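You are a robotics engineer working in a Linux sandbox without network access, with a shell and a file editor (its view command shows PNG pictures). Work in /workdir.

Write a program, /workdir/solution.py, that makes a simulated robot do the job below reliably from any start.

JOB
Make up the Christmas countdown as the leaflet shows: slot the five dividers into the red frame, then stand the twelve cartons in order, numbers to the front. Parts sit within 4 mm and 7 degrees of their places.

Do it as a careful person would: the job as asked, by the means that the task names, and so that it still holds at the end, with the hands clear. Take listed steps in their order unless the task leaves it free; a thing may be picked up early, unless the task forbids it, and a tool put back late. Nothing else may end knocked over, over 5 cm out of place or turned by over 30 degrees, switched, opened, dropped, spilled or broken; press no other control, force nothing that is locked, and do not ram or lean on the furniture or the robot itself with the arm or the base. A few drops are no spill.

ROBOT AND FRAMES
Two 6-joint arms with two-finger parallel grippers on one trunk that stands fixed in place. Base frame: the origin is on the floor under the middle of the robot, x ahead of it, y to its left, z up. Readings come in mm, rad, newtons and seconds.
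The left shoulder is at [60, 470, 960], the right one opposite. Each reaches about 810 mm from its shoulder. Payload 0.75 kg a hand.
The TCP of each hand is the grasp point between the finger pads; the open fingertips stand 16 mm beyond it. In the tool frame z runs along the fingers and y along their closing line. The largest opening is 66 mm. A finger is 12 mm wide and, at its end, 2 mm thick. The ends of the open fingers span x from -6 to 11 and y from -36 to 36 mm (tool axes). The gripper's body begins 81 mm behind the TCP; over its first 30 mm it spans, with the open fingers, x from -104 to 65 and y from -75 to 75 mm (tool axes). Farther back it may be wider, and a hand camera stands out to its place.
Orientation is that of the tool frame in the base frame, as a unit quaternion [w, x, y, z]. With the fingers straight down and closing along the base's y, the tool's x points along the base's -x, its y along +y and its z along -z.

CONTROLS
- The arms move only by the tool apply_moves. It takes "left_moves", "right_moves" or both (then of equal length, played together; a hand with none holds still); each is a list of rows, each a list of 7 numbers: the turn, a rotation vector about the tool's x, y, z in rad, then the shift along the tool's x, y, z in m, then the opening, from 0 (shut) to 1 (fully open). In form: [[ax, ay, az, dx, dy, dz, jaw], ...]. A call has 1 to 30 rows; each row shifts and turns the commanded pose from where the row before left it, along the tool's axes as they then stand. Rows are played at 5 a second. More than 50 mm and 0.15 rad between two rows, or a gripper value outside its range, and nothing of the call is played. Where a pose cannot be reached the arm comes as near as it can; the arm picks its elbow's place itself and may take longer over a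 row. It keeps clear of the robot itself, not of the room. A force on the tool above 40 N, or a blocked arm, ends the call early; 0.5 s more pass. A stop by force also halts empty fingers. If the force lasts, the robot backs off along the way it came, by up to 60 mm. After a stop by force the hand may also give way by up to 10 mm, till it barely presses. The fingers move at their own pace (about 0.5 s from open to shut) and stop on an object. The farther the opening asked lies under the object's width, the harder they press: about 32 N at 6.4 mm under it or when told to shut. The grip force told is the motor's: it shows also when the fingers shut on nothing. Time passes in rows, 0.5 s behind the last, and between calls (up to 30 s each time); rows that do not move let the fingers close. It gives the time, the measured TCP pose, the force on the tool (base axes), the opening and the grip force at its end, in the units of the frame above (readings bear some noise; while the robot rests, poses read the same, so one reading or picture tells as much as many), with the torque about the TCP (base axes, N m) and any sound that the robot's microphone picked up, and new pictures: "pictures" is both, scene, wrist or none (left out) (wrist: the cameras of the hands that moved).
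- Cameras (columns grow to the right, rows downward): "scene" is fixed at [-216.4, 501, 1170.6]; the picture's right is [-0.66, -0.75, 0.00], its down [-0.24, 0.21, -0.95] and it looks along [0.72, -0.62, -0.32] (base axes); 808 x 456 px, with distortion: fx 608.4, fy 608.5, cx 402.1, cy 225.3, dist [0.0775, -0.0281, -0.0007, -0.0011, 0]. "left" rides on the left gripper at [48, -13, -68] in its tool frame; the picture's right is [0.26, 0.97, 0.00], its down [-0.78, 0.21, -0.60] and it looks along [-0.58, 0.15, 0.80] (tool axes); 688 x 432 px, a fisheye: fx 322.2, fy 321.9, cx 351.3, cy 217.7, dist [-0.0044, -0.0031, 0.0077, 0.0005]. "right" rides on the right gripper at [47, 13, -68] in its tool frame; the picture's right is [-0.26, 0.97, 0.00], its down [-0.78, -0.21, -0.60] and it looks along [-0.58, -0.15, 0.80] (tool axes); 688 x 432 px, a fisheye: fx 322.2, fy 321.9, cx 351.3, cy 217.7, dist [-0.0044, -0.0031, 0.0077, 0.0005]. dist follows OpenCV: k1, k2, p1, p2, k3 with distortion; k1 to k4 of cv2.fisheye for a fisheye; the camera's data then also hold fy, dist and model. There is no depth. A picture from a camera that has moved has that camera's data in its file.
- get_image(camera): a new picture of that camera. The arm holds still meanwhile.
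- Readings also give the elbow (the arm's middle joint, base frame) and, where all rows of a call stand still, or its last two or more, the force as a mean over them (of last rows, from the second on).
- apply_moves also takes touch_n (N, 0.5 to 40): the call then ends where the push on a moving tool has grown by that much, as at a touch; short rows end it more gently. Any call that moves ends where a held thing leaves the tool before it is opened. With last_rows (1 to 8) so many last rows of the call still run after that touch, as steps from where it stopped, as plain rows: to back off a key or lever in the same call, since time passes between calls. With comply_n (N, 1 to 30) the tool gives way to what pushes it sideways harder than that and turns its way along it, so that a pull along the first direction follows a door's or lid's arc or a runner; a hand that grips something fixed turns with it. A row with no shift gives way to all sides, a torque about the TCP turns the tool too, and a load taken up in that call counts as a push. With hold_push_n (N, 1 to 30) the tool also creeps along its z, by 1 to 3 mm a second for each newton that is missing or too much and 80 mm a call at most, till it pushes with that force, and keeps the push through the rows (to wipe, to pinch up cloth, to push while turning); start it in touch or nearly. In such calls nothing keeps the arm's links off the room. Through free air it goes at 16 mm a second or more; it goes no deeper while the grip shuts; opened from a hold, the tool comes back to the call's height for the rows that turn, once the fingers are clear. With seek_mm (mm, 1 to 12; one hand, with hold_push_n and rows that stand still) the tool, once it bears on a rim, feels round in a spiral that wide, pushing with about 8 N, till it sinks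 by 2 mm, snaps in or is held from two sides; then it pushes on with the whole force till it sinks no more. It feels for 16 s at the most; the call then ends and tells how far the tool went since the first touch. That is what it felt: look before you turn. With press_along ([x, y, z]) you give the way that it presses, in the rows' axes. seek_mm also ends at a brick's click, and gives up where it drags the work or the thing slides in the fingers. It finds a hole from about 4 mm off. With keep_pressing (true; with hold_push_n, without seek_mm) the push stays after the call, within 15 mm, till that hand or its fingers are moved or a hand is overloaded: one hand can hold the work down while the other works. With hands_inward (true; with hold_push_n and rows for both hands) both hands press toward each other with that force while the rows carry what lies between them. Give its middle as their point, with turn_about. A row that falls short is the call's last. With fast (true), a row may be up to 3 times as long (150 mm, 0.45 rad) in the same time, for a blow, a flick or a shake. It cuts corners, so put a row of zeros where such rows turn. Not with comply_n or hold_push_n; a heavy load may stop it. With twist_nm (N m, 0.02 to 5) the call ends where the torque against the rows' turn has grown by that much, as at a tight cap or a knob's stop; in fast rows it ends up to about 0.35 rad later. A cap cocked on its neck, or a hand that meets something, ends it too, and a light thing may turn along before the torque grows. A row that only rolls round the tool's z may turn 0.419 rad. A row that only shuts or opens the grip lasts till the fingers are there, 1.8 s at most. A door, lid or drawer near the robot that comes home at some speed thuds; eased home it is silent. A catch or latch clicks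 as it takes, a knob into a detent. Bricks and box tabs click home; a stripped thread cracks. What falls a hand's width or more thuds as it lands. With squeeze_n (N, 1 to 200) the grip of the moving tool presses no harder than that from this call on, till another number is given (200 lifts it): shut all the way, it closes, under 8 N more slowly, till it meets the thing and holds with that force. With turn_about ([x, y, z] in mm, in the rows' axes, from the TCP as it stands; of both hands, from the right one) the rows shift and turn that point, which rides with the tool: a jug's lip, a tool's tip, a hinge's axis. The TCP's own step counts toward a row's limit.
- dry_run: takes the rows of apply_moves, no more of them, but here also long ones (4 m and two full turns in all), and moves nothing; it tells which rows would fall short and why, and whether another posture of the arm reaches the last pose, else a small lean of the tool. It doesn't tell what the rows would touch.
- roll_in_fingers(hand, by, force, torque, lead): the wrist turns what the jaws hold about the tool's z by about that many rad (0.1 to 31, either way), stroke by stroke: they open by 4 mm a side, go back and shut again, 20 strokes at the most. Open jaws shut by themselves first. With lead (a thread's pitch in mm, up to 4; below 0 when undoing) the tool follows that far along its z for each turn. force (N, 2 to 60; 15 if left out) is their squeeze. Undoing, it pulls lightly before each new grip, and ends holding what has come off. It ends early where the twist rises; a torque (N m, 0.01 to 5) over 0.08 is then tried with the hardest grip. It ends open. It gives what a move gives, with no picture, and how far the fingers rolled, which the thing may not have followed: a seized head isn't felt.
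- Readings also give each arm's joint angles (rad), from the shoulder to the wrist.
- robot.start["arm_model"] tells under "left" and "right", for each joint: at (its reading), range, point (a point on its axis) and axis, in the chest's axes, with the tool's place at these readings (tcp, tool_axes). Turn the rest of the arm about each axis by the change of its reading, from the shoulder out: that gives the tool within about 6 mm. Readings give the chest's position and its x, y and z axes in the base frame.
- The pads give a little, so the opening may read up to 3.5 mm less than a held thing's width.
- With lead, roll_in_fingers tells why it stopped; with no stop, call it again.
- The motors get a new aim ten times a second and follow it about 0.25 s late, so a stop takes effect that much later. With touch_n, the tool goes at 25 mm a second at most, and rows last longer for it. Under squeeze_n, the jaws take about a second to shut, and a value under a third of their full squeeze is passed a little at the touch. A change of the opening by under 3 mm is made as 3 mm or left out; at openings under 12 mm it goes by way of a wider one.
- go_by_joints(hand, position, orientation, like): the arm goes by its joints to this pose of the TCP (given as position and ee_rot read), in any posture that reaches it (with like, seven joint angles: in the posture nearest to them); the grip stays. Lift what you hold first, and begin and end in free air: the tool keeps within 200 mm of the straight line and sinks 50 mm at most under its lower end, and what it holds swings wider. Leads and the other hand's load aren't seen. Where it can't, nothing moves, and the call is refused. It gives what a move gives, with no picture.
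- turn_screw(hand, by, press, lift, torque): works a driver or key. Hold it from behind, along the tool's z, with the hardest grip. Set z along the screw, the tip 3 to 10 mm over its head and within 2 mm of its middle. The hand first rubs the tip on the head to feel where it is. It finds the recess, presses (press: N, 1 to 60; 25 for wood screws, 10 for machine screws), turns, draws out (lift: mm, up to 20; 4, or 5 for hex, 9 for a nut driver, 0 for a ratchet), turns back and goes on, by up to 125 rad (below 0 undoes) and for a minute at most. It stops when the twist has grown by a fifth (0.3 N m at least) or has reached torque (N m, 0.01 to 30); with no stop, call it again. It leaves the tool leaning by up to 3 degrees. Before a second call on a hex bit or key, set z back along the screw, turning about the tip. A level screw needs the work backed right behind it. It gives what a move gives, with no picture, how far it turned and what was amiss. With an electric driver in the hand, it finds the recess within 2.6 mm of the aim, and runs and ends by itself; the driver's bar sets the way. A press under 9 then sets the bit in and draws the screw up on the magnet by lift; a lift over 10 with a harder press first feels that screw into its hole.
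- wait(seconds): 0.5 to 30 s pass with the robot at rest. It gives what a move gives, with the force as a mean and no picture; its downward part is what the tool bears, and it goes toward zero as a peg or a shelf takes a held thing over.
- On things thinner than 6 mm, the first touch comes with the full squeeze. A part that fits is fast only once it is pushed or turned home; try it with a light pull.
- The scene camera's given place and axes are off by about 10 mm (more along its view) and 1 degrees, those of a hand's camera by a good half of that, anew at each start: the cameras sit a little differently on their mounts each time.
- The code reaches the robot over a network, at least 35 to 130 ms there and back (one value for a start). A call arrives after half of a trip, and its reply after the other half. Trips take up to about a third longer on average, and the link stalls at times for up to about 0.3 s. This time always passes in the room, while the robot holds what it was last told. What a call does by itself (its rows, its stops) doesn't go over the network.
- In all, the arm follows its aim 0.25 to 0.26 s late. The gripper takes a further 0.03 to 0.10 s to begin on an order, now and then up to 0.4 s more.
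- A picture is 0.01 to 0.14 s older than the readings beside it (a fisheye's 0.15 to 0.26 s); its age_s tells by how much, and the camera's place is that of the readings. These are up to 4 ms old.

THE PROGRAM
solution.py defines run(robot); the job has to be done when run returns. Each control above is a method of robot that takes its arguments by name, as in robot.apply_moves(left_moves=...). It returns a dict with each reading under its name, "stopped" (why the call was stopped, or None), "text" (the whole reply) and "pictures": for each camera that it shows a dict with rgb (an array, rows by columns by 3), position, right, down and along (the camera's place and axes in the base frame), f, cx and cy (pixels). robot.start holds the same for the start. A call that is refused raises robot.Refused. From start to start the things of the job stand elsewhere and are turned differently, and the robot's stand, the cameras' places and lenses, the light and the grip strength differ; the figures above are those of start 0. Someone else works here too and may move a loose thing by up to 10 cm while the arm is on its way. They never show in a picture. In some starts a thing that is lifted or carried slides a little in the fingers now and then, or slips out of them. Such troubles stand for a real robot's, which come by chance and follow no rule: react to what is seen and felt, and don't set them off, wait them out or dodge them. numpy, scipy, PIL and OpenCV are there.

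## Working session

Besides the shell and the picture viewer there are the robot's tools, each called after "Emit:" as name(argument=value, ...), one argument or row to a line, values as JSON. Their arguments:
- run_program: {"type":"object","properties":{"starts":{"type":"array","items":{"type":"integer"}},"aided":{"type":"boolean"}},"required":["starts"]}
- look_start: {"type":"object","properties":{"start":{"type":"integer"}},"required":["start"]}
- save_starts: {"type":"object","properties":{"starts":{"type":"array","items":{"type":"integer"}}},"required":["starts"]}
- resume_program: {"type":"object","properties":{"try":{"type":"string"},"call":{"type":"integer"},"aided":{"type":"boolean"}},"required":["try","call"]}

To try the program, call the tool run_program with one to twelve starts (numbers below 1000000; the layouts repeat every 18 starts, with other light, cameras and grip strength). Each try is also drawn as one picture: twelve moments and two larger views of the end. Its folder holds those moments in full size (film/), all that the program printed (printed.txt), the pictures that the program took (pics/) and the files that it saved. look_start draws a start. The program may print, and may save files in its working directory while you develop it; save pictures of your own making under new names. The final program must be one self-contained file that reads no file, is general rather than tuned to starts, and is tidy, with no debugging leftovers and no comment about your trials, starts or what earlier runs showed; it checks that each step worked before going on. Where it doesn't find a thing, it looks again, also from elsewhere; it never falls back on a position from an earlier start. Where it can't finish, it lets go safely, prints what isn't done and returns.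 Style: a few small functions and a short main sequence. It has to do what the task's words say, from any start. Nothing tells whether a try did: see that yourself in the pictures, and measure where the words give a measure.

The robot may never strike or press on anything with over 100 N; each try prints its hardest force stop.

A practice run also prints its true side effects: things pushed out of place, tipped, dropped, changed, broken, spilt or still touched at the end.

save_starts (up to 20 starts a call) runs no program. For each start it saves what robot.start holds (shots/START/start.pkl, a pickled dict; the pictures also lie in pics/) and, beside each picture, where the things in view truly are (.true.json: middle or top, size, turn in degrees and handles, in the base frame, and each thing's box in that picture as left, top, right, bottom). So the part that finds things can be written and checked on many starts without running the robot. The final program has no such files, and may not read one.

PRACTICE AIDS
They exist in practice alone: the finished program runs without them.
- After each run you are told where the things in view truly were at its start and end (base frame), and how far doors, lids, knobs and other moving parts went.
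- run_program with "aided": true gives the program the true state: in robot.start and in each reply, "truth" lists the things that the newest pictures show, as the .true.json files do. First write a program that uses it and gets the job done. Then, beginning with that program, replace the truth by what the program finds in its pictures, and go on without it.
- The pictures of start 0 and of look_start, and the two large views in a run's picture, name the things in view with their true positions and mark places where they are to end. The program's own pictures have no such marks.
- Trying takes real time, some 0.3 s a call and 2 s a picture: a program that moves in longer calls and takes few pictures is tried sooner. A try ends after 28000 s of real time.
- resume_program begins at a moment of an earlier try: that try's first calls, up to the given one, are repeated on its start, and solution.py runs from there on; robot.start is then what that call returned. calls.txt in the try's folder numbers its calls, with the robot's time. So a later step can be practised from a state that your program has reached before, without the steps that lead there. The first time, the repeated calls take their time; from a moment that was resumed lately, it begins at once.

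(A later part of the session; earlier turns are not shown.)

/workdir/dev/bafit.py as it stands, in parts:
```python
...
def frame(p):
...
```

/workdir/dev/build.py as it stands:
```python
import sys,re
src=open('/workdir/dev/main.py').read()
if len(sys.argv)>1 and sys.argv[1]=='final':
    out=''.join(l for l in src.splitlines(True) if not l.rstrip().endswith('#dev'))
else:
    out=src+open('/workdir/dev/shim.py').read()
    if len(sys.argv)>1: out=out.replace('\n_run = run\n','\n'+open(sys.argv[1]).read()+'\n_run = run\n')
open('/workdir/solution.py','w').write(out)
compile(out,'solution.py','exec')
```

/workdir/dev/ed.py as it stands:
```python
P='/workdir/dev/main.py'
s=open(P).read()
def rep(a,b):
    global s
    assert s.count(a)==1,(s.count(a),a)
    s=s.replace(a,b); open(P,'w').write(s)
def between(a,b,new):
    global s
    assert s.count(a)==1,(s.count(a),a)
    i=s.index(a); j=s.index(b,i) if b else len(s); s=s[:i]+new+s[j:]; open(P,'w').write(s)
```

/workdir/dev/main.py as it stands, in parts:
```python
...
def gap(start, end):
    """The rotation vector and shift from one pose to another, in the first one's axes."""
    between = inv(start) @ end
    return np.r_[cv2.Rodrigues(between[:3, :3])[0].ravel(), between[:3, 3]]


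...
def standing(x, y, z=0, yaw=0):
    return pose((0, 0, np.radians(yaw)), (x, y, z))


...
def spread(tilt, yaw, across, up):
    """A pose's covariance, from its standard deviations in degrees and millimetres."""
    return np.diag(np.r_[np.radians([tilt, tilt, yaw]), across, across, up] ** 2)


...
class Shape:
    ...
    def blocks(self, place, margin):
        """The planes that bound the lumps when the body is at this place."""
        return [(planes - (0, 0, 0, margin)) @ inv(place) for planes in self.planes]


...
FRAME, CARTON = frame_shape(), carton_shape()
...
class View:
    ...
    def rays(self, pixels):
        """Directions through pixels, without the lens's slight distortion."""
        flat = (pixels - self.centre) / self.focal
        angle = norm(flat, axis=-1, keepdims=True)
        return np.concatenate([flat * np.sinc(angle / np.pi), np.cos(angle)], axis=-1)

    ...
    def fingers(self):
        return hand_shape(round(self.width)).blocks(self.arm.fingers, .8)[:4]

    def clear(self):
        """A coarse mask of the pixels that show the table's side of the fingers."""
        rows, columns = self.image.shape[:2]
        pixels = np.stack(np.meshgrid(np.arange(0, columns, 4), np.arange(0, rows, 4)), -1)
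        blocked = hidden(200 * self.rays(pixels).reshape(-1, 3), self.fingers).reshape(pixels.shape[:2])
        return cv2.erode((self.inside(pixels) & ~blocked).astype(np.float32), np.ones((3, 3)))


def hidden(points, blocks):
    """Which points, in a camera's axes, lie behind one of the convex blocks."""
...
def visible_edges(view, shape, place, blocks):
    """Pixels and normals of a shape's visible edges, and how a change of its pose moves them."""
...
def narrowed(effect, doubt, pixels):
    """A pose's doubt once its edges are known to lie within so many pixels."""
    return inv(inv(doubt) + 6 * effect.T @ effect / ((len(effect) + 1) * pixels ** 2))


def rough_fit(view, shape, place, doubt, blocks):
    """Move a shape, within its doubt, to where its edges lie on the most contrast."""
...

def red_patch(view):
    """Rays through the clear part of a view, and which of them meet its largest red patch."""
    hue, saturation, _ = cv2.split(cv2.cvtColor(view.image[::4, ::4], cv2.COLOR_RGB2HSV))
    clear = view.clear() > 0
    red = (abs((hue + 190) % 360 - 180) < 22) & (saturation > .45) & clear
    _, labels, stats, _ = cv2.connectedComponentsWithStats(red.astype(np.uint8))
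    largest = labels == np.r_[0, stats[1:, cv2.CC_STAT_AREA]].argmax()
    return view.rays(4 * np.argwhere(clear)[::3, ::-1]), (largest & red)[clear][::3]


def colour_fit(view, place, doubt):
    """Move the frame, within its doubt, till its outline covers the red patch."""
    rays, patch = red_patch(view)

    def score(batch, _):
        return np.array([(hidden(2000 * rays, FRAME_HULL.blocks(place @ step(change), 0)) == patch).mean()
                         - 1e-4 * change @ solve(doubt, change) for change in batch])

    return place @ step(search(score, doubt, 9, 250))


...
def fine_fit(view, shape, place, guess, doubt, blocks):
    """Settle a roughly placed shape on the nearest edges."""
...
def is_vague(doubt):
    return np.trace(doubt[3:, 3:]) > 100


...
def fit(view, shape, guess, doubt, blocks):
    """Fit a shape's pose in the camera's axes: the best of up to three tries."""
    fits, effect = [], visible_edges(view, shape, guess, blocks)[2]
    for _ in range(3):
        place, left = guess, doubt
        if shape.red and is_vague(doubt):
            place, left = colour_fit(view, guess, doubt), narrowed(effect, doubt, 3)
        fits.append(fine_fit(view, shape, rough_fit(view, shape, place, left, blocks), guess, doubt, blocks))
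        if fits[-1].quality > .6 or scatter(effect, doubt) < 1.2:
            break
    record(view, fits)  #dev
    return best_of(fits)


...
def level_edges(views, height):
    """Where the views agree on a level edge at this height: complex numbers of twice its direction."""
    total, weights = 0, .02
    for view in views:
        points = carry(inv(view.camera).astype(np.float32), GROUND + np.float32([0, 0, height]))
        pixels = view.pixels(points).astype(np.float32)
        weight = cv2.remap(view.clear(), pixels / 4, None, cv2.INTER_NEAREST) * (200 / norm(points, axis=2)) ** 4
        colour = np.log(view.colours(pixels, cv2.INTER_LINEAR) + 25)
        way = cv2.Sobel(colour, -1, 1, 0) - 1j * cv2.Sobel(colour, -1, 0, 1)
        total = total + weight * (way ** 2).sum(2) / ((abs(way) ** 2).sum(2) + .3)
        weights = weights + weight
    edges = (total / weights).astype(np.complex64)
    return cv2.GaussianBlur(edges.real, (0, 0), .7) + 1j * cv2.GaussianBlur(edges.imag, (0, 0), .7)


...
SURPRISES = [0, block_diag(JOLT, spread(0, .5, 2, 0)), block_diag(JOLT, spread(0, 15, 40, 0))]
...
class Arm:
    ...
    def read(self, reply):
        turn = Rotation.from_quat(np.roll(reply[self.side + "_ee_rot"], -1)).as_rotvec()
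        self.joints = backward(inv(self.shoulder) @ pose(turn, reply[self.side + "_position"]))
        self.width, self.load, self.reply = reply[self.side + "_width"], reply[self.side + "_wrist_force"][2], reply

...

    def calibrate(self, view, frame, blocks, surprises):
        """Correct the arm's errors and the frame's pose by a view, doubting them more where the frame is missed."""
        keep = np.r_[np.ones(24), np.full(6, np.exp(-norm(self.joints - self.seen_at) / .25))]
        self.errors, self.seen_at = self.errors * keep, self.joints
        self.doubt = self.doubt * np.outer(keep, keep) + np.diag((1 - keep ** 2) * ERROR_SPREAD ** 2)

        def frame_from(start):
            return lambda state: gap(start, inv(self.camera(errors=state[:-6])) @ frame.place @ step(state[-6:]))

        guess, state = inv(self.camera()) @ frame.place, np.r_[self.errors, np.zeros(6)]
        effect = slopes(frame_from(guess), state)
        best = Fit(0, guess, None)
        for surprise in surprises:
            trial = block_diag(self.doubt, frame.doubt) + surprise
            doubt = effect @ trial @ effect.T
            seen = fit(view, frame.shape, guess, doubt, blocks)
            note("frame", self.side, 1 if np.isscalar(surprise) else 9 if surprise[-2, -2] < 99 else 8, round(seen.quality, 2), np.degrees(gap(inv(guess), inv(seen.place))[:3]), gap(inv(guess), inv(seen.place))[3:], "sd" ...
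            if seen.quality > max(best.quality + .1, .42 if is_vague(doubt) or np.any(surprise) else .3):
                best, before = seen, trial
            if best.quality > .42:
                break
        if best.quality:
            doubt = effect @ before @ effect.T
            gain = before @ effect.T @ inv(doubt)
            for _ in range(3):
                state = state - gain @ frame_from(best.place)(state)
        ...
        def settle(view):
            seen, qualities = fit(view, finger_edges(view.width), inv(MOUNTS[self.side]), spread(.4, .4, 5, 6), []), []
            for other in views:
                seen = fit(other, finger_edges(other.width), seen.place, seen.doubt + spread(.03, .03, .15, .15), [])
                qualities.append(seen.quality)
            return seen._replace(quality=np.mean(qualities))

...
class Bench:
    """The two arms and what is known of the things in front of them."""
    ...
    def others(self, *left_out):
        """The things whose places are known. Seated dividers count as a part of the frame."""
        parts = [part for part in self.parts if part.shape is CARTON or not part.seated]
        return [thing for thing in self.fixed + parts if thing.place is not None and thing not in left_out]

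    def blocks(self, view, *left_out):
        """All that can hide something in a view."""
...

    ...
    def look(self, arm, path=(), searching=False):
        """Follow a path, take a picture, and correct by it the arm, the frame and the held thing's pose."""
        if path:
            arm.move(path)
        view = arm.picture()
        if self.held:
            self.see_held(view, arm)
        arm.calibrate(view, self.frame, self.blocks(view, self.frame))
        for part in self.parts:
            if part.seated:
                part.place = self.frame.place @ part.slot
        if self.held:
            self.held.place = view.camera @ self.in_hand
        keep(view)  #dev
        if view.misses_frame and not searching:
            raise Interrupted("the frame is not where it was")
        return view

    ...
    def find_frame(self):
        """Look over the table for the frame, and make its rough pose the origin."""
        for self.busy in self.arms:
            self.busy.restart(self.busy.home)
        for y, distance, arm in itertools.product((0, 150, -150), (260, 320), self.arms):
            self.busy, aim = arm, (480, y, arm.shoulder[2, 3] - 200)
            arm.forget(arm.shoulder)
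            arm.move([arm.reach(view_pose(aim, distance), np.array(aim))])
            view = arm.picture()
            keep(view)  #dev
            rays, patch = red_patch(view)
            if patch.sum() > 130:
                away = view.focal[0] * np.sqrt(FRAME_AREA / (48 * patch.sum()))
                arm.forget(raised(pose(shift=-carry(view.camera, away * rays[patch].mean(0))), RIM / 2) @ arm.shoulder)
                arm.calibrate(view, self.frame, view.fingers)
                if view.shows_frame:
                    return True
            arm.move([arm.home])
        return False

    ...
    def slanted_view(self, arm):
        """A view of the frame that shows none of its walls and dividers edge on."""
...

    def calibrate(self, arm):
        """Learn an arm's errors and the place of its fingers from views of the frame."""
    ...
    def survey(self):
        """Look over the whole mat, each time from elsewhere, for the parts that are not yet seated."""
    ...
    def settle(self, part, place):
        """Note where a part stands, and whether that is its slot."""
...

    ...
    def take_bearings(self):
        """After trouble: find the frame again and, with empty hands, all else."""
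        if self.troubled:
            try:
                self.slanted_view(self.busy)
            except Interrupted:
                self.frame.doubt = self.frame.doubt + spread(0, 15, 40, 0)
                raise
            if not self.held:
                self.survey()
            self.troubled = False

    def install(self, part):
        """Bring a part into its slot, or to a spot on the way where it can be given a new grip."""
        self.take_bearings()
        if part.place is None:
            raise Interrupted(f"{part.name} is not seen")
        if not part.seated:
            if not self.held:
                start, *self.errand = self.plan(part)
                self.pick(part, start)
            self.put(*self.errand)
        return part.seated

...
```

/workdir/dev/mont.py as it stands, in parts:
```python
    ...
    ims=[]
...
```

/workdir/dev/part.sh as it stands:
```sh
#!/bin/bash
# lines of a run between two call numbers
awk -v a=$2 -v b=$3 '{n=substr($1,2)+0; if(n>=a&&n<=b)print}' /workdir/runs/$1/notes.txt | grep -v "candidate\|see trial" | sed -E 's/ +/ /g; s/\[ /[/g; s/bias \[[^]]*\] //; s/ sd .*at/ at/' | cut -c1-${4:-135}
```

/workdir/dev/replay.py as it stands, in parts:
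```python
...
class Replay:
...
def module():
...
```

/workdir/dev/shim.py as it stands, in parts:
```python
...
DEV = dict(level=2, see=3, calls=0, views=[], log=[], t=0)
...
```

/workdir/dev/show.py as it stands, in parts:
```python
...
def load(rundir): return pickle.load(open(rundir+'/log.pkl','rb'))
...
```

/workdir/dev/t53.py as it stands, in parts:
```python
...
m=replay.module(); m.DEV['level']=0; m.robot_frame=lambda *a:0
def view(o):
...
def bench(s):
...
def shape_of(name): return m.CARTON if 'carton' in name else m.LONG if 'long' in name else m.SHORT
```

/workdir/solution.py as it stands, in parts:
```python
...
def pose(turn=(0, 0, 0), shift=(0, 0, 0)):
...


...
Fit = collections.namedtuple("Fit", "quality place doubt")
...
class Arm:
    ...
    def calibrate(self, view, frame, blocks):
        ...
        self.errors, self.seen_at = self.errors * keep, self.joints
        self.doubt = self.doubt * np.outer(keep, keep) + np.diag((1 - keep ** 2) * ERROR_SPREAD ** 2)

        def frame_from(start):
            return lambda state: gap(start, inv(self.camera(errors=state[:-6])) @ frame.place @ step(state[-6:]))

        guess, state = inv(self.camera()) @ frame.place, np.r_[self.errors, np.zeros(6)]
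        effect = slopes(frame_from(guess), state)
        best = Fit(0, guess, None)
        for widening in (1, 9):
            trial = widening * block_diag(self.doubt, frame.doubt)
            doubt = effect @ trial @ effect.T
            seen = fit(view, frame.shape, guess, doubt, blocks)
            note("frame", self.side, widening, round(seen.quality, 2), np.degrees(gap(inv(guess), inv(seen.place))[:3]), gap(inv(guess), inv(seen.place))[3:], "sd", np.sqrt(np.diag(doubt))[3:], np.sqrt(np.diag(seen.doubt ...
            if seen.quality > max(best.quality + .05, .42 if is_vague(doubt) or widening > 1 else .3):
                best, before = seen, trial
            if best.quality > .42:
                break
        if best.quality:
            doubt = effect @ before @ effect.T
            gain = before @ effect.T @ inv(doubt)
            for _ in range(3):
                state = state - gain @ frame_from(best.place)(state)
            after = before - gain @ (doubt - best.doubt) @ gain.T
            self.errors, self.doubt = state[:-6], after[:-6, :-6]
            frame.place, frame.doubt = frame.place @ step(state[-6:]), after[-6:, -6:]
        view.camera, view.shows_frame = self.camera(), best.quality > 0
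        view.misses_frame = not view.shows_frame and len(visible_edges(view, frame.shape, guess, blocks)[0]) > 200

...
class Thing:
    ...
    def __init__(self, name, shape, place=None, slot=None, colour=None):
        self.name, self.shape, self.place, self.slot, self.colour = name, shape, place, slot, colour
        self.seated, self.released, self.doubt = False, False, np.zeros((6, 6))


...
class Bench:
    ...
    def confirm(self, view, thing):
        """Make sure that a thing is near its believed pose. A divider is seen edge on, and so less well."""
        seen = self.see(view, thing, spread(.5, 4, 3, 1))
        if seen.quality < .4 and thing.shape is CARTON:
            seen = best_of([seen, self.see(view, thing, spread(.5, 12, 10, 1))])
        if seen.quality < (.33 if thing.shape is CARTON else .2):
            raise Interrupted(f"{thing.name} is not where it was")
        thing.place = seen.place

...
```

```bash
cd /workdir/dev; python show.py 21_205 2 1.0 552 237 >/dev/null; cp a.png b.png; python show.py 21_210 2 1.0 405 280; python -c "
import cv2,numpy as np
cv2.imwrite('a.png',np.vstack([cv2.imread('b.png'),cv2.imread('a.png')]))"; ./part.sh 021_start205 545 560 | grep -v ease
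```

```text
[552 925] frame left 1 0.33 [0.06 -0.51 0.25] [0.1 -0.83 0.01] at [0.5 1.62 1.28]
[552 925] frame left 9 0.23 [-0.31 -0.13 0.52] [-1.63 3.52 -7.66] at [0.5 1.62 1.28]
[554 929] frame left 1 0.53 [0.02 0.02 -0.07] [-0.63 -0.22 -0.46] at [1.06 2.13 1.68]
[554 929] RESULT slide [1.62 1.28 0.51 0.5 ] [1.01 2.45 1.75]
[554 929] plan slide 0 left -21 2
[556 933] frame left 1 0.52 [-0.02 0.04 -0.01] [0.35 0.09 0.09] at [1.01 2.45 1.75]
```

View /workdir/dev/a.png

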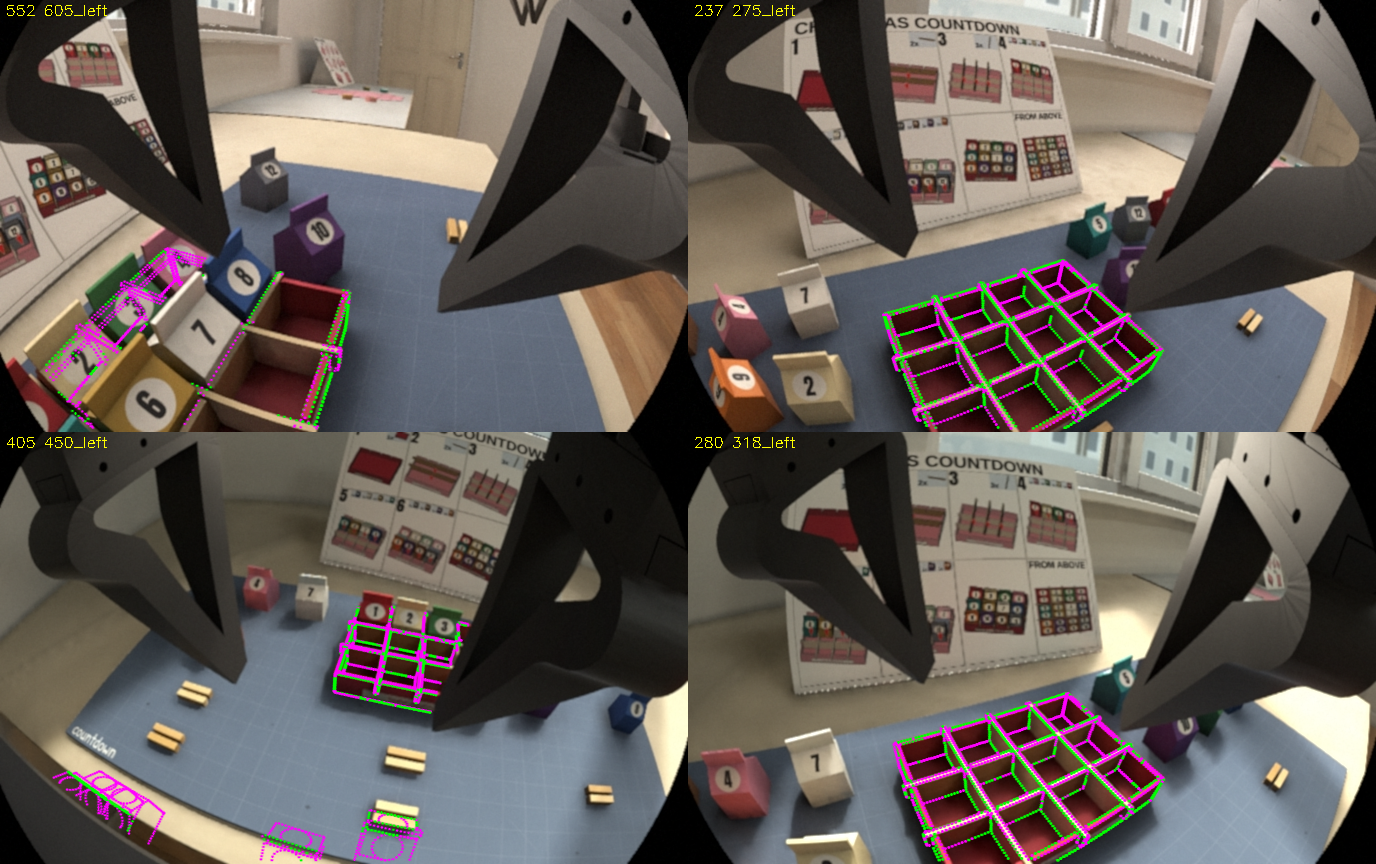

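```bash
cd /workdir/dev; cat > e11.py <<'E'
from ed import *
rep('''        """The things whose places are known. Seated dividers count as a part of the frame."""
''','''        """The things whose places are known. Seated parts go with the frame, dividers as a piece of it."""
        for part in self.parts:
            if part.seated:
                part.place = self.frame.place @ part.slot
''')
rep('''        arm.calibrate(view, self.frame, self.blocks(view, self.frame))
        for part in self.parts:
            if part.seated:
                part.place = self.frame.place @ part.slot
''','''        arm.calibrate(view, self.frame, self.blocks(view, self.frame), SURPRISES[:3 if self.troubled else 2])
''')
rep("arm.calibrate(view, self.frame, view.fingers)","arm.calibrate(view, self.frame, view.fingers, SURPRISES[:2])")
rep("if view.misses_frame and not searching:","if view.misses_frame and not (searching or self.troubled):")
between('''            try:
                self.slanted_view(self.busy)
''','''    def install(''','''            self.slanted_view(self.busy)
            self.troubled = False
            if not self.held:
                self.survey()

''')
rep('''    def clear(self):
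        """A coarse mask of the pixels that show the table's side of the fingers."""''','''    def clear(self, blocks):
        """A coarse mask of the pixels that look past these blocks."""''')
rep("blocked = hidden(200 * self.rays(pixels).reshape(-1, 3), self.fingers)","blocked = hidden(2000 * self.rays(pixels).reshape(-1, 3), blocks)")
rep("def red_patch(view):","def red_patch(view, blocks):")
rep("clear = view.clear() > 0","clear = view.clear(blocks) > 0")
rep("def colour_fit(view, place, doubt):","def colour_fit(view, place, doubt, blocks):")
rep("    rays, patch = red_patch(view)\n\n","    rays, patch = red_patch(view, blocks)\n\n")
rep("colour_fit(view, guess, doubt), ","colour_fit(view, guess, doubt, blocks), ")
rep("cv2.remap(view.clear(), ","cv2.remap(view.clear(view.fingers), ")
rep("            rays, patch = red_patch(view)\n","            rays, patch = red_patch(view, view.fingers)\n")
E
python e11.py; cd ..; python dev/build.py; cd dev; cat > t60.py <<'E'
from t53 import *
from multiprocessing import Pool
from numpy.linalg import inv,norm
rng=np.random.default_rng(1)
F=[o for f in sorted(glob.glob('sv/*.pkl')) for o in pickle.load(open(f,'rb'))[1] if o['shows'] and o['edges']>200 and not (o['run']=='21_211' and o['call']>370)]
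def shape(o):
    b=bench(dict(frame=np.eye(4),seated=[]))
    for k in o['seated']: b.settle(b.parts[k],b.parts[k].slot)
    return b
def job(o):
    v=view(o); b=shape(o); out=[]; r=np.random.default_rng(o['call'])
    for d in (0,5,10,20,42,80):
        a=r.choice([0,np.pi/2,np.pi,-np.pi/2,r.uniform(0,6.3),r.uniform(0,6.3)]); g=o['place']@m.standing(d*np.cos(a),d*np.sin(a),0,r.normal(0,d/15))
        n=len(m.visible_edges(v,b.frame.shape,g,o['blocks'])[0])
        out.append(m.fit(v,b.frame.shape,g,m.spread(.15,.15,1,1),o['blocks']).quality if n>200 else np.nan)
    return out
if __name__=='__main__':
  S=[F[i] for i in rng.permutation(len(F))[:500]]
  with Pool(2) as p: R=np.array(p.map(job,S,10))
  for k,d in enumerate((0,5,10,20,42,80)): print(d,np.nanpercentile(R[:,k],[0,10,50,75,90,97,100]))
E
export OMP_NUM_THREADS=1 OPENBLAS_NUM_THREADS=1; time python t60.py
```

```text
0 [0.33 0.49 0.62 0.68 0.72 0.76 0.84]
5 [0.17 0.29 0.47 0.61 0.69 0.74 0.81]
10 [0.07 0.15 0.24 0.31 0.38 0.46 0.68]
20 [0.05 0.09 0.16 0.21 0.29 0.36 0.46]
42 [0.03 0.09 0.17 0.24 0.35 0.49 0.68]
80 [0.03 0.06 0.1  0.14 0.19 0.26 0.62]
real	1m46.682s
user	3m29.301s
sys	0m1.379s
```

```bash
cd /workdir/dev; python - <<'E'
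from ed import *
rep("if seen.quality > max(best.quality + .1, .42 if is_vague(doubt) or np.any(surprise) else .3):","if seen.quality > max(best.quality + .1, .42 if is_vague(doubt) or np.any(surprise) else .24):")
E
cd ..; python dev/build.py; cd dev; cat > t61.py <<'E'
from t60 import *
def slanted(o):
    p=o['place']; return o['width']>60 and not o['held'] and o['edges']>700 and 230<norm(p[:3,3])<330 and o['seated']
def job(o):
    v=view(o); b=shape(o); out=[]; r=np.random.default_rng(o['call'])
    for d in (0,30,60,100):
        a=r.uniform(0,6.3); g=o['place']@m.standing(d*np.cos(a),d*np.sin(a),0,r.normal(0,d/8))
        blocks=v.fingers+[k for p in b.parts[5:] if p.seated for k in m.CARTON.blocks(g@p.slot,.3)]
        f=m.fit(v,b.frame.shape,g,m.spread(0,15,40,0)+m.spread(.5,.5,3,3),blocks)
        out.append((f.quality,norm(m.gap(f.place,o['place'])[3:])))
    return len(o['seated']),out
if __name__=='__main__':
  S=[o for o in F if slanted(o)]; print(len(S)); S=[S[i] for i in rng.permutation(len(S))[:70]]
  with Pool(2) as p: R=p.map(job,S,2)
  for lo,hi in((1,5),(6,17)):
    A=np.array([o for n,o in R if lo<=n<=hi])
    for k,d in enumerate((0,30,60,100)): q,e=A[:,k].T; print(lo,hi,d,len(A),'right&accepted',((q>.42)&(e<4)).sum(),'right low',((q<=.42)&(e<4)).sum(),'wrong accepted',((q>.42)&(e>=4)).sum())
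E
export OMP_NUM_THREADS=1 OPENBLAS_NUM_THREADS=1; time python t61.py
```

```text
227
1 5 0 40 right&accepted 1 right low 6 wrong accepted 0
1 5 30 40 right&accepted 0 right low 0 wrong accepted 0
1 5 60 40 right&accepted 0 right low 0 wrong accepted 0
1 5 100 40 right&accepted 0 right low 0 wrong accepted 0
6 17 0 30 right&accepted 10 right low 1 wrong accepted 1
6 17 30 30 right&accepted 4 right low 1 wrong accepted 1
6 17 60 30 right&accepted 2 right low 0 wrong accepted 1
6 17 100 30 right&accepted 3 right low 0 wrong accepted 0
real	1m43.626s
user	3m20.530s
sys	0m0.465s
```

```bash
cd /workdir/dev; cat > t62.py <<'E'
from t61 import *
S=[o for o in F if slanted(o)]; S=[S[i] for i in rng.permutation(len(S))[:12]]; ims=[]
for o in S:
    v=view(o); hue,sat,_=cv2.split(cv2.cvtColor(v.image[::4,::4],cv2.COLOR_RGB2HSV)); clear=v.clear(o['blocks'])>0
    red=((abs((hue+190)%360-180)<22)&(sat>.45)&clear).astype(np.uint8)
    im=v.image.clip(0,255).astype(np.uint8)[::2,::2,::-1].copy(); R=cv2.resize(red,im.shape[1::-1],interpolation=0)>0; C=cv2.resize(clear.astype(np.uint8),im.shape[1::-1],interpolation=0)>0
    im[R]=im[R]//2+np.uint8([0,127,0]); im[~C]//=3; ims.append(im[::-1,::-1])
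cv2.imwrite('a.png',np.vstack([np.hstack(ims[i:i+4]) for i in(0,4,8)]))
E
python t62.py
```

```text
(no output)
```

View /workdir/dev/a.png

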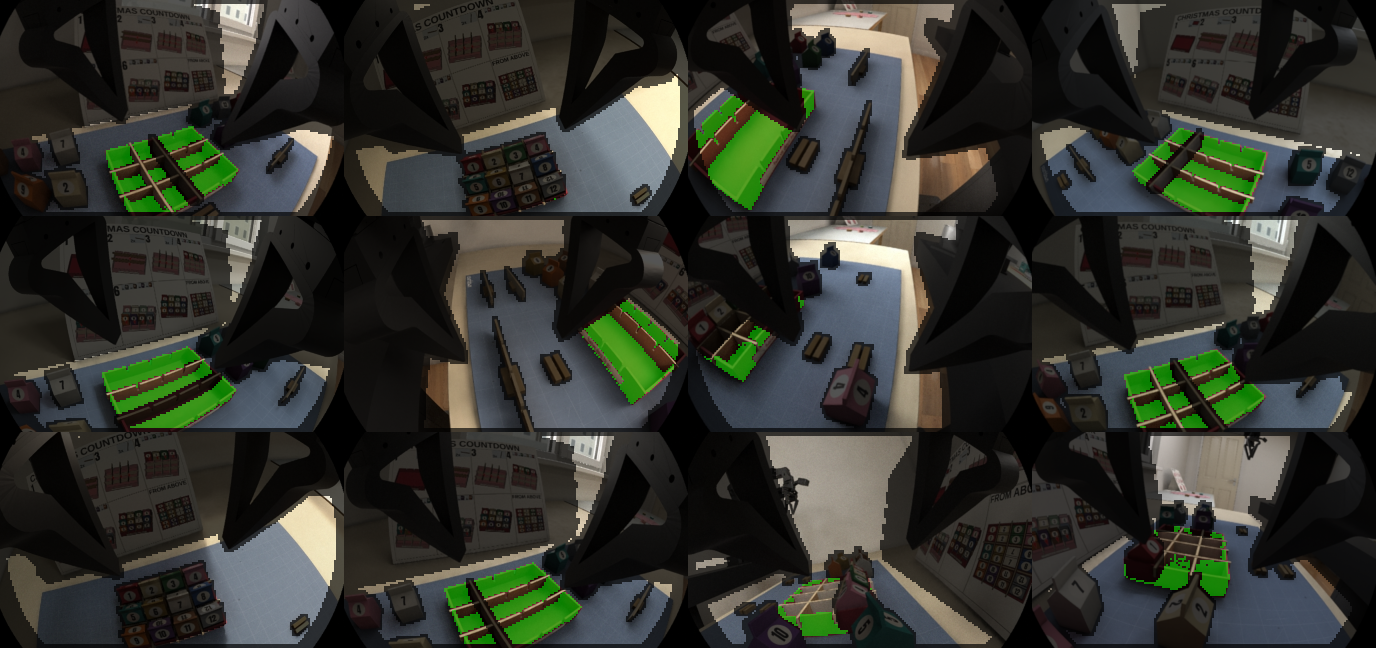

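```bash
cd /workdir/dev; cat > t63.py <<'E'
from t61 import *
def red_patch(view,blocks):
    hue, saturation, _ = cv2.split(cv2.cvtColor(view.image[::4, ::4], cv2.COLOR_RGB2HSV))
    clear = view.clear(blocks) > 0
    red = (abs((hue + 190) % 360 - 180) < 22) & (saturation > .45) & clear
    red = cv2.morphologyEx(red.astype(np.uint8), cv2.MORPH_CLOSE, np.ones((K, K)))
    _, labels, stats, _ = cv2.connectedComponentsWithStats(red)
    largest = labels == np.r_[0, stats[1:, cv2.CC_STAT_AREA]].argmax()
    return view.rays(4 * np.argwhere(clear)[::3, ::-1]), (largest & (red>0))[clear][::3]
m.red_patch=red_patch
def job(o):
    global K
    v=view(o); b=shape(o); out={}; r=np.random.default_rng(o['call']); sh=b.frame.shape; D=m.spread(0,15,40,0)+m.spread(.5,.5,3,3)
    a=r.uniform(0,6.3); d=r.uniform(10,100); g=o['place']@m.standing(d*np.cos(a),d*np.sin(a),0,r.normal(0,d/8))
    blocks=v.fingers+[k for p in b.parts[5:] if p.seated for k in m.CARTON.blocks(g@p.slot,.3)]
    eff=m.visible_edges(v,sh,g,blocks)[2]
    def fin(p,left):
        f=m.fine_fit(v,sh,m.rough_fit(v,sh,p,left,blocks),g,D,blocks); return f.quality,norm(m.gap(f.place,o['place'])[3:])
    out['plain']=fin(g,D)
    for K in (5,9):
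        p=m.colour_fit(v,g,D,blocks)
        for px in (3,7): out[K,px]=fin(p,m.narrowed(eff,D,px))
    return len(o['seated']),out
S=[o for o in F if slanted(o) and len(o['seated'])<17]; S=[S[i] for i in rng.permutation(len(S))[:110]]
with Pool(2) as p: R=p.map(job,S,2)
for lo,hi in((1,5),(6,17)):
    for k in R[0][1]:
        q,e=np.array([o[k] for n,o in R if lo<=n<=hi]).T; print(lo,hi,k,len(q),'right&accepted',((q>.42)&(e<4)).sum(),'right low',((q<=.42)&(e<4)).sum(),'wrong accepted',((q>.42)&(e>=4)).sum())
E
export OMP_NUM_THREADS=1 OPENBLAS_NUM_THREADS=1; time python t63.py
```

```text
1 5 plain 62 right&accepted 18 right low 2 wrong accepted 3
1 5 (5, 3) 62 right&accepted 55 right low 2 wrong accepted 0
1 5 (5, 7) 62 right&accepted 55 right low 2 wrong accepted 0
1 5 (9, 3) 62 right&accepted 57 right low 2 wrong accepted 0
1 5 (9, 7) 62 right&accepted 58 right low 2 wrong accepted 0
6 17 plain 48 right&accepted 9 right low 0 wrong accepted 5
6 17 (5, 3) 48 right&accepted 18 right low 4 wrong accepted 2
6 17 (5, 7) 48 right&accepted 24 right low 3 wrong accepted 2
6 17 (9, 3) 48 right&accepted 24 right low 4 wrong accepted 1
6 17 (9, 7) 48 right&accepted 27 right low 4 wrong accepted 4
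real	0m38.436s
user	1m14.573s
sys	0m0.977s
```

```bash
cd /workdir/dev; python - <<'E'
from ed import *
rep('''    """Rays through the clear part of a view, and which of them meet its largest red patch."""''','''    """Rays through the clear part of a view, and which of them meet its largest red patch, dividers included."""''')
rep('''    _, labels, stats, _ = cv2.connectedComponentsWithStats(red.astype(np.uint8))
''','''    red = cv2.morphologyEx(red.astype(np.uint8), cv2.MORPH_CLOSE, np.ones((7, 7)))
    _, labels, stats, _ = cv2.connectedComponentsWithStats(red)
''')
rep("(largest & red)[clear][::3]","(largest * red > 0)[clear][::3]")
rep("narrowed(effect, doubt, 3)","narrowed(effect, doubt, 5)")
E
cd ..; python dev/build.py; cd dev; cat > t64.py <<'E'
import replay,show,glob,io,contextlib,re,numpy as np
from multiprocessing import Pool
def job(n):
    m=replay.module(); m.DEV['level']=1; r=replay.Replay(n,True); r.mod=m; o=io.StringIO()
    with contextlib.redirect_stdout(o):
        b=m.Bench(r); ok=b.find_frame()
        for arm in sorted(b.arms,key=lambda a:a is not b.busy): ok&=b.calibrate(arm)
    q=re.findall(r'frame (\w)\w+ (\d) ([\d.]+)',o.getvalue()); first=lambda s:[x[2] for x in q if x[0]==s][:2]
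    return n,bool(ok),first('l'),first('r'),min(x[2] for x in q)
with Pool(2) as p:
    for r in p.map(job,[d.split('/')[-1][1:3]+'_'+d.split('start')[1] for d in sorted(glob.glob('/workdir/runs/02[01]_*'))],1): print(*r)
E
export OMP_NUM_THREADS=1 OPENBLAS_NUM_THREADS=1; time python t64.py
```

```text
multiprocessing.pool.RemoteTraceback: 
"""
Traceback (most recent call last):
  File "/workdir/dev/t64.py", line 7, in job
    for arm in sorted(b.arms,key=lambda a:a is not b.busy): ok&=b.calibrate(arm)
                                                                ~~~~~~~~~~~^^^^^
  File "/workdir/solution.py", line 882, in calibrate
    for view in self.tour(arm, FRAME_VIEWS):
                ~~~~~~~~~^^^^^^^^^^^^^^^^^^
  File "/workdir/solution.py", line 866, in tour
    yield self.look(arm, self.route(arm, joints), searching=True)
          ~~~~~~~~~^^^^^^^^^^^^^^^^^^^^^^^^^^^^^^^^^^^^^^^^^^^^^^
  File "/workdir/solution.py", line 800, in look
    view = arm.picture()
  File "/workdir/solution.py", line 686, in picture
    return View(self.play([self.command], pictures="wrist")["pictures"][self.side], self)
                ~~~~~~~~~~~~~~~~~~~~~~~~~~~~~~~~~~~~~~~~~~~~~~~~~~~~~~~^^^^^^^^^^^
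KeyError: 'left'
"""

The above exception was the direct cause of the following exception:

Traceback (most recent call last):
  File "/workdir/dev/t64.py", line 11, in <module>
    for r in p.map(job,[d.split('/')[-1][1:3]+'_'+d.split('start')[1] for d in sorted(glob.glob('/workdir/runs/02[01]_*'))],1): print(*r)
             ~~~~~^^^^^^^^^^^^^^^^^^^^^^^^^^^^^^^^^^^^^^^^^^^^^^^^^^^^^^^^^^^^^^^^^^^^^^^^^^^^^^^^^^^^^^^^^^^^^^^^^^^^^^^^^^^^
KeyError: 'left'

real	0m41.330s
user	1m19.222s
sys	0m0.834s
```

```bash
cd /workdir/dev; sed -i 's/replay.Replay(n,True)/replay.Replay(n,False)/' t64.py; python - <<'E'
s=open('t64.py').read()
s=s.replace("        for arm in sorted(b.arms,key=lambda a:a is not b.busy): ok&=b.calibrate(arm)\n","        try:\n            for arm in sorted(b.arms,key=lambda a:a is not b.busy): ok&=b.calibrate(arm)\n        except KeyError: ok=None\n").replace("bool(ok)","ok")
open('t64.py','w').write(s)
E
export OMP_NUM_THREADS=1 OPENBLAS_NUM_THREADS=1; time python t64.py
```

```text
20_102 True ['0.55', '0.61'] ['0.62', '0.66'] 0.52
20_103 True ['0.49', '0.53'] ['0.62', '0.69'] 0.47
20_104 True ['0.48', '0.52'] ['0.54', '0.59'] 0.48
20_105 True ['0.7', '0.71'] ['0.55', '0.56'] 0.52
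20_106 True ['0.53', '0.54'] ['0.64', '0.64'] 0.44
20_109 True ['0.67', '0.66'] ['0.73', '0.76'] 0.57
20_110 True ['0.63', '0.65'] ['0.61', '0.64'] 0.61
20_111 True ['0.56', '0.69'] ['0.63', '0.68'] 0.56
20_116 True ['0.7', '0.7'] ['0.59', '0.61'] 0.58
20_118 True ['0.67', '0.66'] ['0.63', '0.7'] 0.6
20_17 True ['0.53', '0.6'] ['0.61', '0.66'] 0.53
20_7 True ['0.48', '0.46'] ['0.66', '0.7'] 0.44
21_205 True ['0.6', '0.57'] ['0.61', '0.65'] 0.55
21_206 True ['0.64', '0.6'] ['0.67', '0.73'] 0.54
21_207 True ['0.7', '0.67'] ['0.75', '0.8'] 0.62
21_208 True ['0.61', '0.5'] ['0.58', '0.65'] 0.44
21_209 True ['0.54', '0.46'] ['0.48', '0.51'] 0.4
21_210 True ['0.55', '0.63'] ['0.55', '0.59'] 0.49
21_211 True ['0.6', '0.57'] ['0.61', '0.65'] 0.48
21_212 True ['0.73', '0.74'] ['0.69', '0.73'] 0.64
21_213 True ['0.69', '0.63'] ['0.75', '0.77'] 0.63
21_214 True ['0.64', '0.62'] ['0.58', '0.55'] 0.55
21_215 True ['0.53', '0.65'] ['0.64', '0.71'] 0.53
21_216 True ['0.6', '0.64'] ['0.54', '0.55'] 0.5
real	0m42.462s
user	1m21.588s
sys	0m0.871s
```

```bash
cd /workdir/dev; cat > t65.py <<'E'
import glob,re,numpy as np,sys,collections
R=collections.defaultdict(list)
for f in sorted(sum((glob.glob(f'/workdir/runs/{a}_*/notes.txt') for a in sys.argv[1:]),[])):
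    n=f.split('/')[3][1:].replace('start',''); L=open(f).read().splitlines(); by=collections.defaultdict(list)
    for l in L:
        m=re.match(r'\[(\d+) \d+\] (.*)',l)
        if m: by[int(m[1])].append(m[2])
    for c,ls in by.items():
        sees=[(m[1],float(m[2])) for l in ls if (m:=re.match(r'see (carton \d+|long|short)\D.*? (0\.\d+|0) \[',l))]
        res=[l for l in ls if l.startswith('RESULT')]; tr=[l for l in ls if l.startswith('TROUBLE')]
        for l in ls:
            if m:=re.match(r'fingers \w+ (\d+) ([\d.]+)',l):
                if int(m[1])>1: R['fingers'].append((float(m[2]),n))
            if m:=re.match(r'in hand ([\d.]+) \[.*?\] ([\d.]+)',l): R['in hand'].append((max(float(m[1]),float(m[2])),n,c))
        if not sees: continue
        names={s[0] for s in sees}
        if len(names)>5:
            for k in names: R['review'].append((max(q for s,q in sees if s==k),n,k))
            continue
        kind='carton' if 'carton' in sees[0][0] else 'divider'; q=max(s[1] for s in sees)
        R[('put ' if res else 'gone ' if tr else 'pick ')+kind].append((q,n,c))
for k,v in R.items(): v.sort(reverse=k.startswith('gone')); print(k,len(v),' '.join('%.2f:%s'%(x[0],'/'.join(map(str,x[1:]))) for x in v[:6]))
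E
python t65.py 020 021
```

```text
fingers 48 0.69:21_211 0.70:20_104 0.71:20_103 0.71:20_17 0.72:21_216 0.73:20_105
pick divider 124 0.20:20_106/164 0.22:20_106/201 0.23:20_106/272 0.27:20_7/177 0.31:20_104/173 0.35:21_210/194
in hand 1281 0.27:20_104/244 0.29:20_104/241 0.30:20_104/165 0.30:20_106/110 0.30:21_206/166 0.30:21_215/159
put divider 124 0.31:21_210/191 0.33:21_211/226 0.34:21_209/130 0.35:20_102/212 0.35:20_7/113 0.35:21_205/142
pick carton 254 0.35:21_211/372 0.39:20_104/409 0.39:21_205/599 0.41:20_104/337 0.44:21_210/449 0.44:21_214/360
put carton 247 0.33:21_214/329 0.36:21_209/268 0.37:20_102/311 0.37:21_205/537 0.37:21_209/326 0.37:21_214/388
review 204 0.36:20_110/carton 3 0.36:21_210/carton 1 0.37:21_210/carton 3 0.38:20_102/carton 2 0.38:20_102/carton 3 0.38:21_210/carton 2
gone carton 5 0.17:20_116/571 0.11:21_215/262 0.11:21_205/313 0.10:21_207/527 0.08:20_110/314
```

```bash
cd /workdir/dev; cat > t66.py <<'E'
from t53 import *
from multiprocessing import Pool
from numpy.linalg import inv,norm
S=[o for o in pickle.load(open('sees.pkl','rb'))[0] if o['kind']=='pick']
def job(o):
    v=view(o); r=np.random.default_rng(o['call']); sh=shape_of(o['name']); g0=inv(o['camera'])@o['guess']; out=[]
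    true=m.fit(v,sh,g0,m.spread(.5,4,3,1),o['blocks'])
    for d in (0,8,15,25,40,60):
        a=r.uniform(0,6.3); g=true.place@m.standing(d*np.cos(a),d*np.sin(a),0,r.normal(0,d/4))
        t,w=(m.fit(v,sh,g,D,o['blocks']) for D in (m.spread(.5,4,3,1),m.spread(.5,12,10,1)))
        out.append([t.quality,norm(m.gap(t.place,true.place)[3:]),w.quality,norm(m.gap(w.place,true.place)[3:])])
    return sh is m.CARTON,true.quality,out
with Pool(2) as p: R=p.map(job,S,4)
for c in (True,False):
    A=np.array([o for k,q,o in R if k==c and q>.19]); print('carton' if c else 'divider',len(A))
    for k,d in enumerate((0,8,15,25,40,60)):
        a=A[:,k]; print(' ',d,'tight wrong',(a[:,1]>4).sum(),np.sort(a[a[:,1]>4,0])[-5:],'wide wrong',(a[:,3]>4).sum(),np.sort(a[a[:,3]>4,2])[-4:], 'right low',np.sort(a[a[:,1]<=4,0])[:3])
E
export OMP_NUM_THREADS=1 OPENBLAS_NUM_THREADS=1; time python t66.py
```

```text
carton 103
  0 tight wrong 0 [] wide wrong 0 [] right low [0.39 0.41 0.45]
  8 tight wrong 2 [0.13 0.22] wide wrong 0 [] right low [0.41 0.45 0.45]
  15 tight wrong 97 [0.26 0.28 0.28 0.28 0.29] wide wrong 31 [0.27 0.28 0.28 0.35] right low [0.29 0.49 0.5 ]
  25 tight wrong 103 [0.19 0.2  0.2  0.22 0.22] wide wrong 96 [0.28 0.28 0.3  0.31] right low []
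  40 tight wrong 103 [0.19 0.19 0.2  0.22 0.49] wide wrong 103 [0.2  0.25 0.3  0.49] right low []
  60 tight wrong 103 [0.15 0.16 0.16 0.17 0.18] wide wrong 103 [0.2  0.22 0.43 0.59] right low []
divider 64
  0 tight wrong 0 [] wide wrong 7 [0.29 0.29 0.31 0.41] right low [0.22 0.23 0.23]
  8 tight wrong 35 [0.37 0.38 0.38 0.39 0.4 ] wide wrong 30 [0.37 0.38 0.39 0.41] right low [0.11 0.3  0.31]
  15 tight wrong 62 [0.35 0.35 0.36 0.38 0.39] wide wrong 37 [0.36 0.39 0.39 0.41] right low [0.27 0.39]
  25 tight wrong 63 [0.26 0.27 0.28 0.3  0.31] wide wrong 45 [0.36 0.37 0.4  0.5 ] right low [0.38]
  40 tight wrong 64 [0.23 0.25 0.25 0.26 0.32] wide wrong 62 [0.37 0.39 0.39 0.47] right low []
  60 tight wrong 64 [0.21 0.24 0.27 0.31 0.5 ] wide wrong 64 [0.35 0.35 0.41 0.47] right low []
real	1m24.731s
user	2m44.575s
sys	0m1.087s
```

```bash
cd /workdir/dev; cat > e12.py <<'E'
from ed import *
rep('''    def calibrate(self, view, frame, blocks, surprises):
''','''    def calibrate(self, view, frame, blocks, lost=False):
''')
rep('''        best = Fit(0, guess, None)
        for surprise in surprises:
''','''        best, edges = Fit(0, guess, None), len(visible_edges(view, frame.shape, guess, blocks)[0])
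        for surprise in SURPRISES[:3 if lost and edges > 400 else 2]:
''')
rep("not view.shows_frame and len(visible_edges(view, frame.shape, guess, blocks)[0]) > 200","not view.shows_frame and edges > 200")
rep(", SURPRISES[:3 if self.troubled else 2])",", lost=self.troubled)")
rep("view.fingers, SURPRISES[:2])","view.fingers)")
rep('''        """Make sure that a thing is near its believed pose. A divider is seen edge on, and so less well."""''',
'''        """Make sure that a thing is near its believed pose. Less will do edge on, and after a new search for it."""''')
rep('''        if seen.quality < (.33 if thing.shape is CARTON else .2):
''','''        if seen.quality < (.33 if thing.shape is CARTON else .2) * .88 ** thing.misses:
            thing.misses += 1
''')
rep("self.seated, self.released, self.doubt = False, False, np.zeros((6, 6))","self.seated, self.released, self.misses, self.doubt = False, False, 0, np.zeros((6, 6))")
E
python e12.py; cd ..; python dev/build.py; python -m pyflakes solution.py 2>&1 | head -5; cd dev; timeout 500 python replay.py 21_212 exact 2>&1 | tail -3
```

```text
python3.13: No module named pyflakes
                ~~~~~~~~~~~~~~~~~~~~~~~~~~~~~~~~~~~~~~~~~~~~~~~~~~~~~~~^^^^^^^^^^^
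KeyError: 'left'
real 18 cpu 31 calls 156 sim 280.9
```

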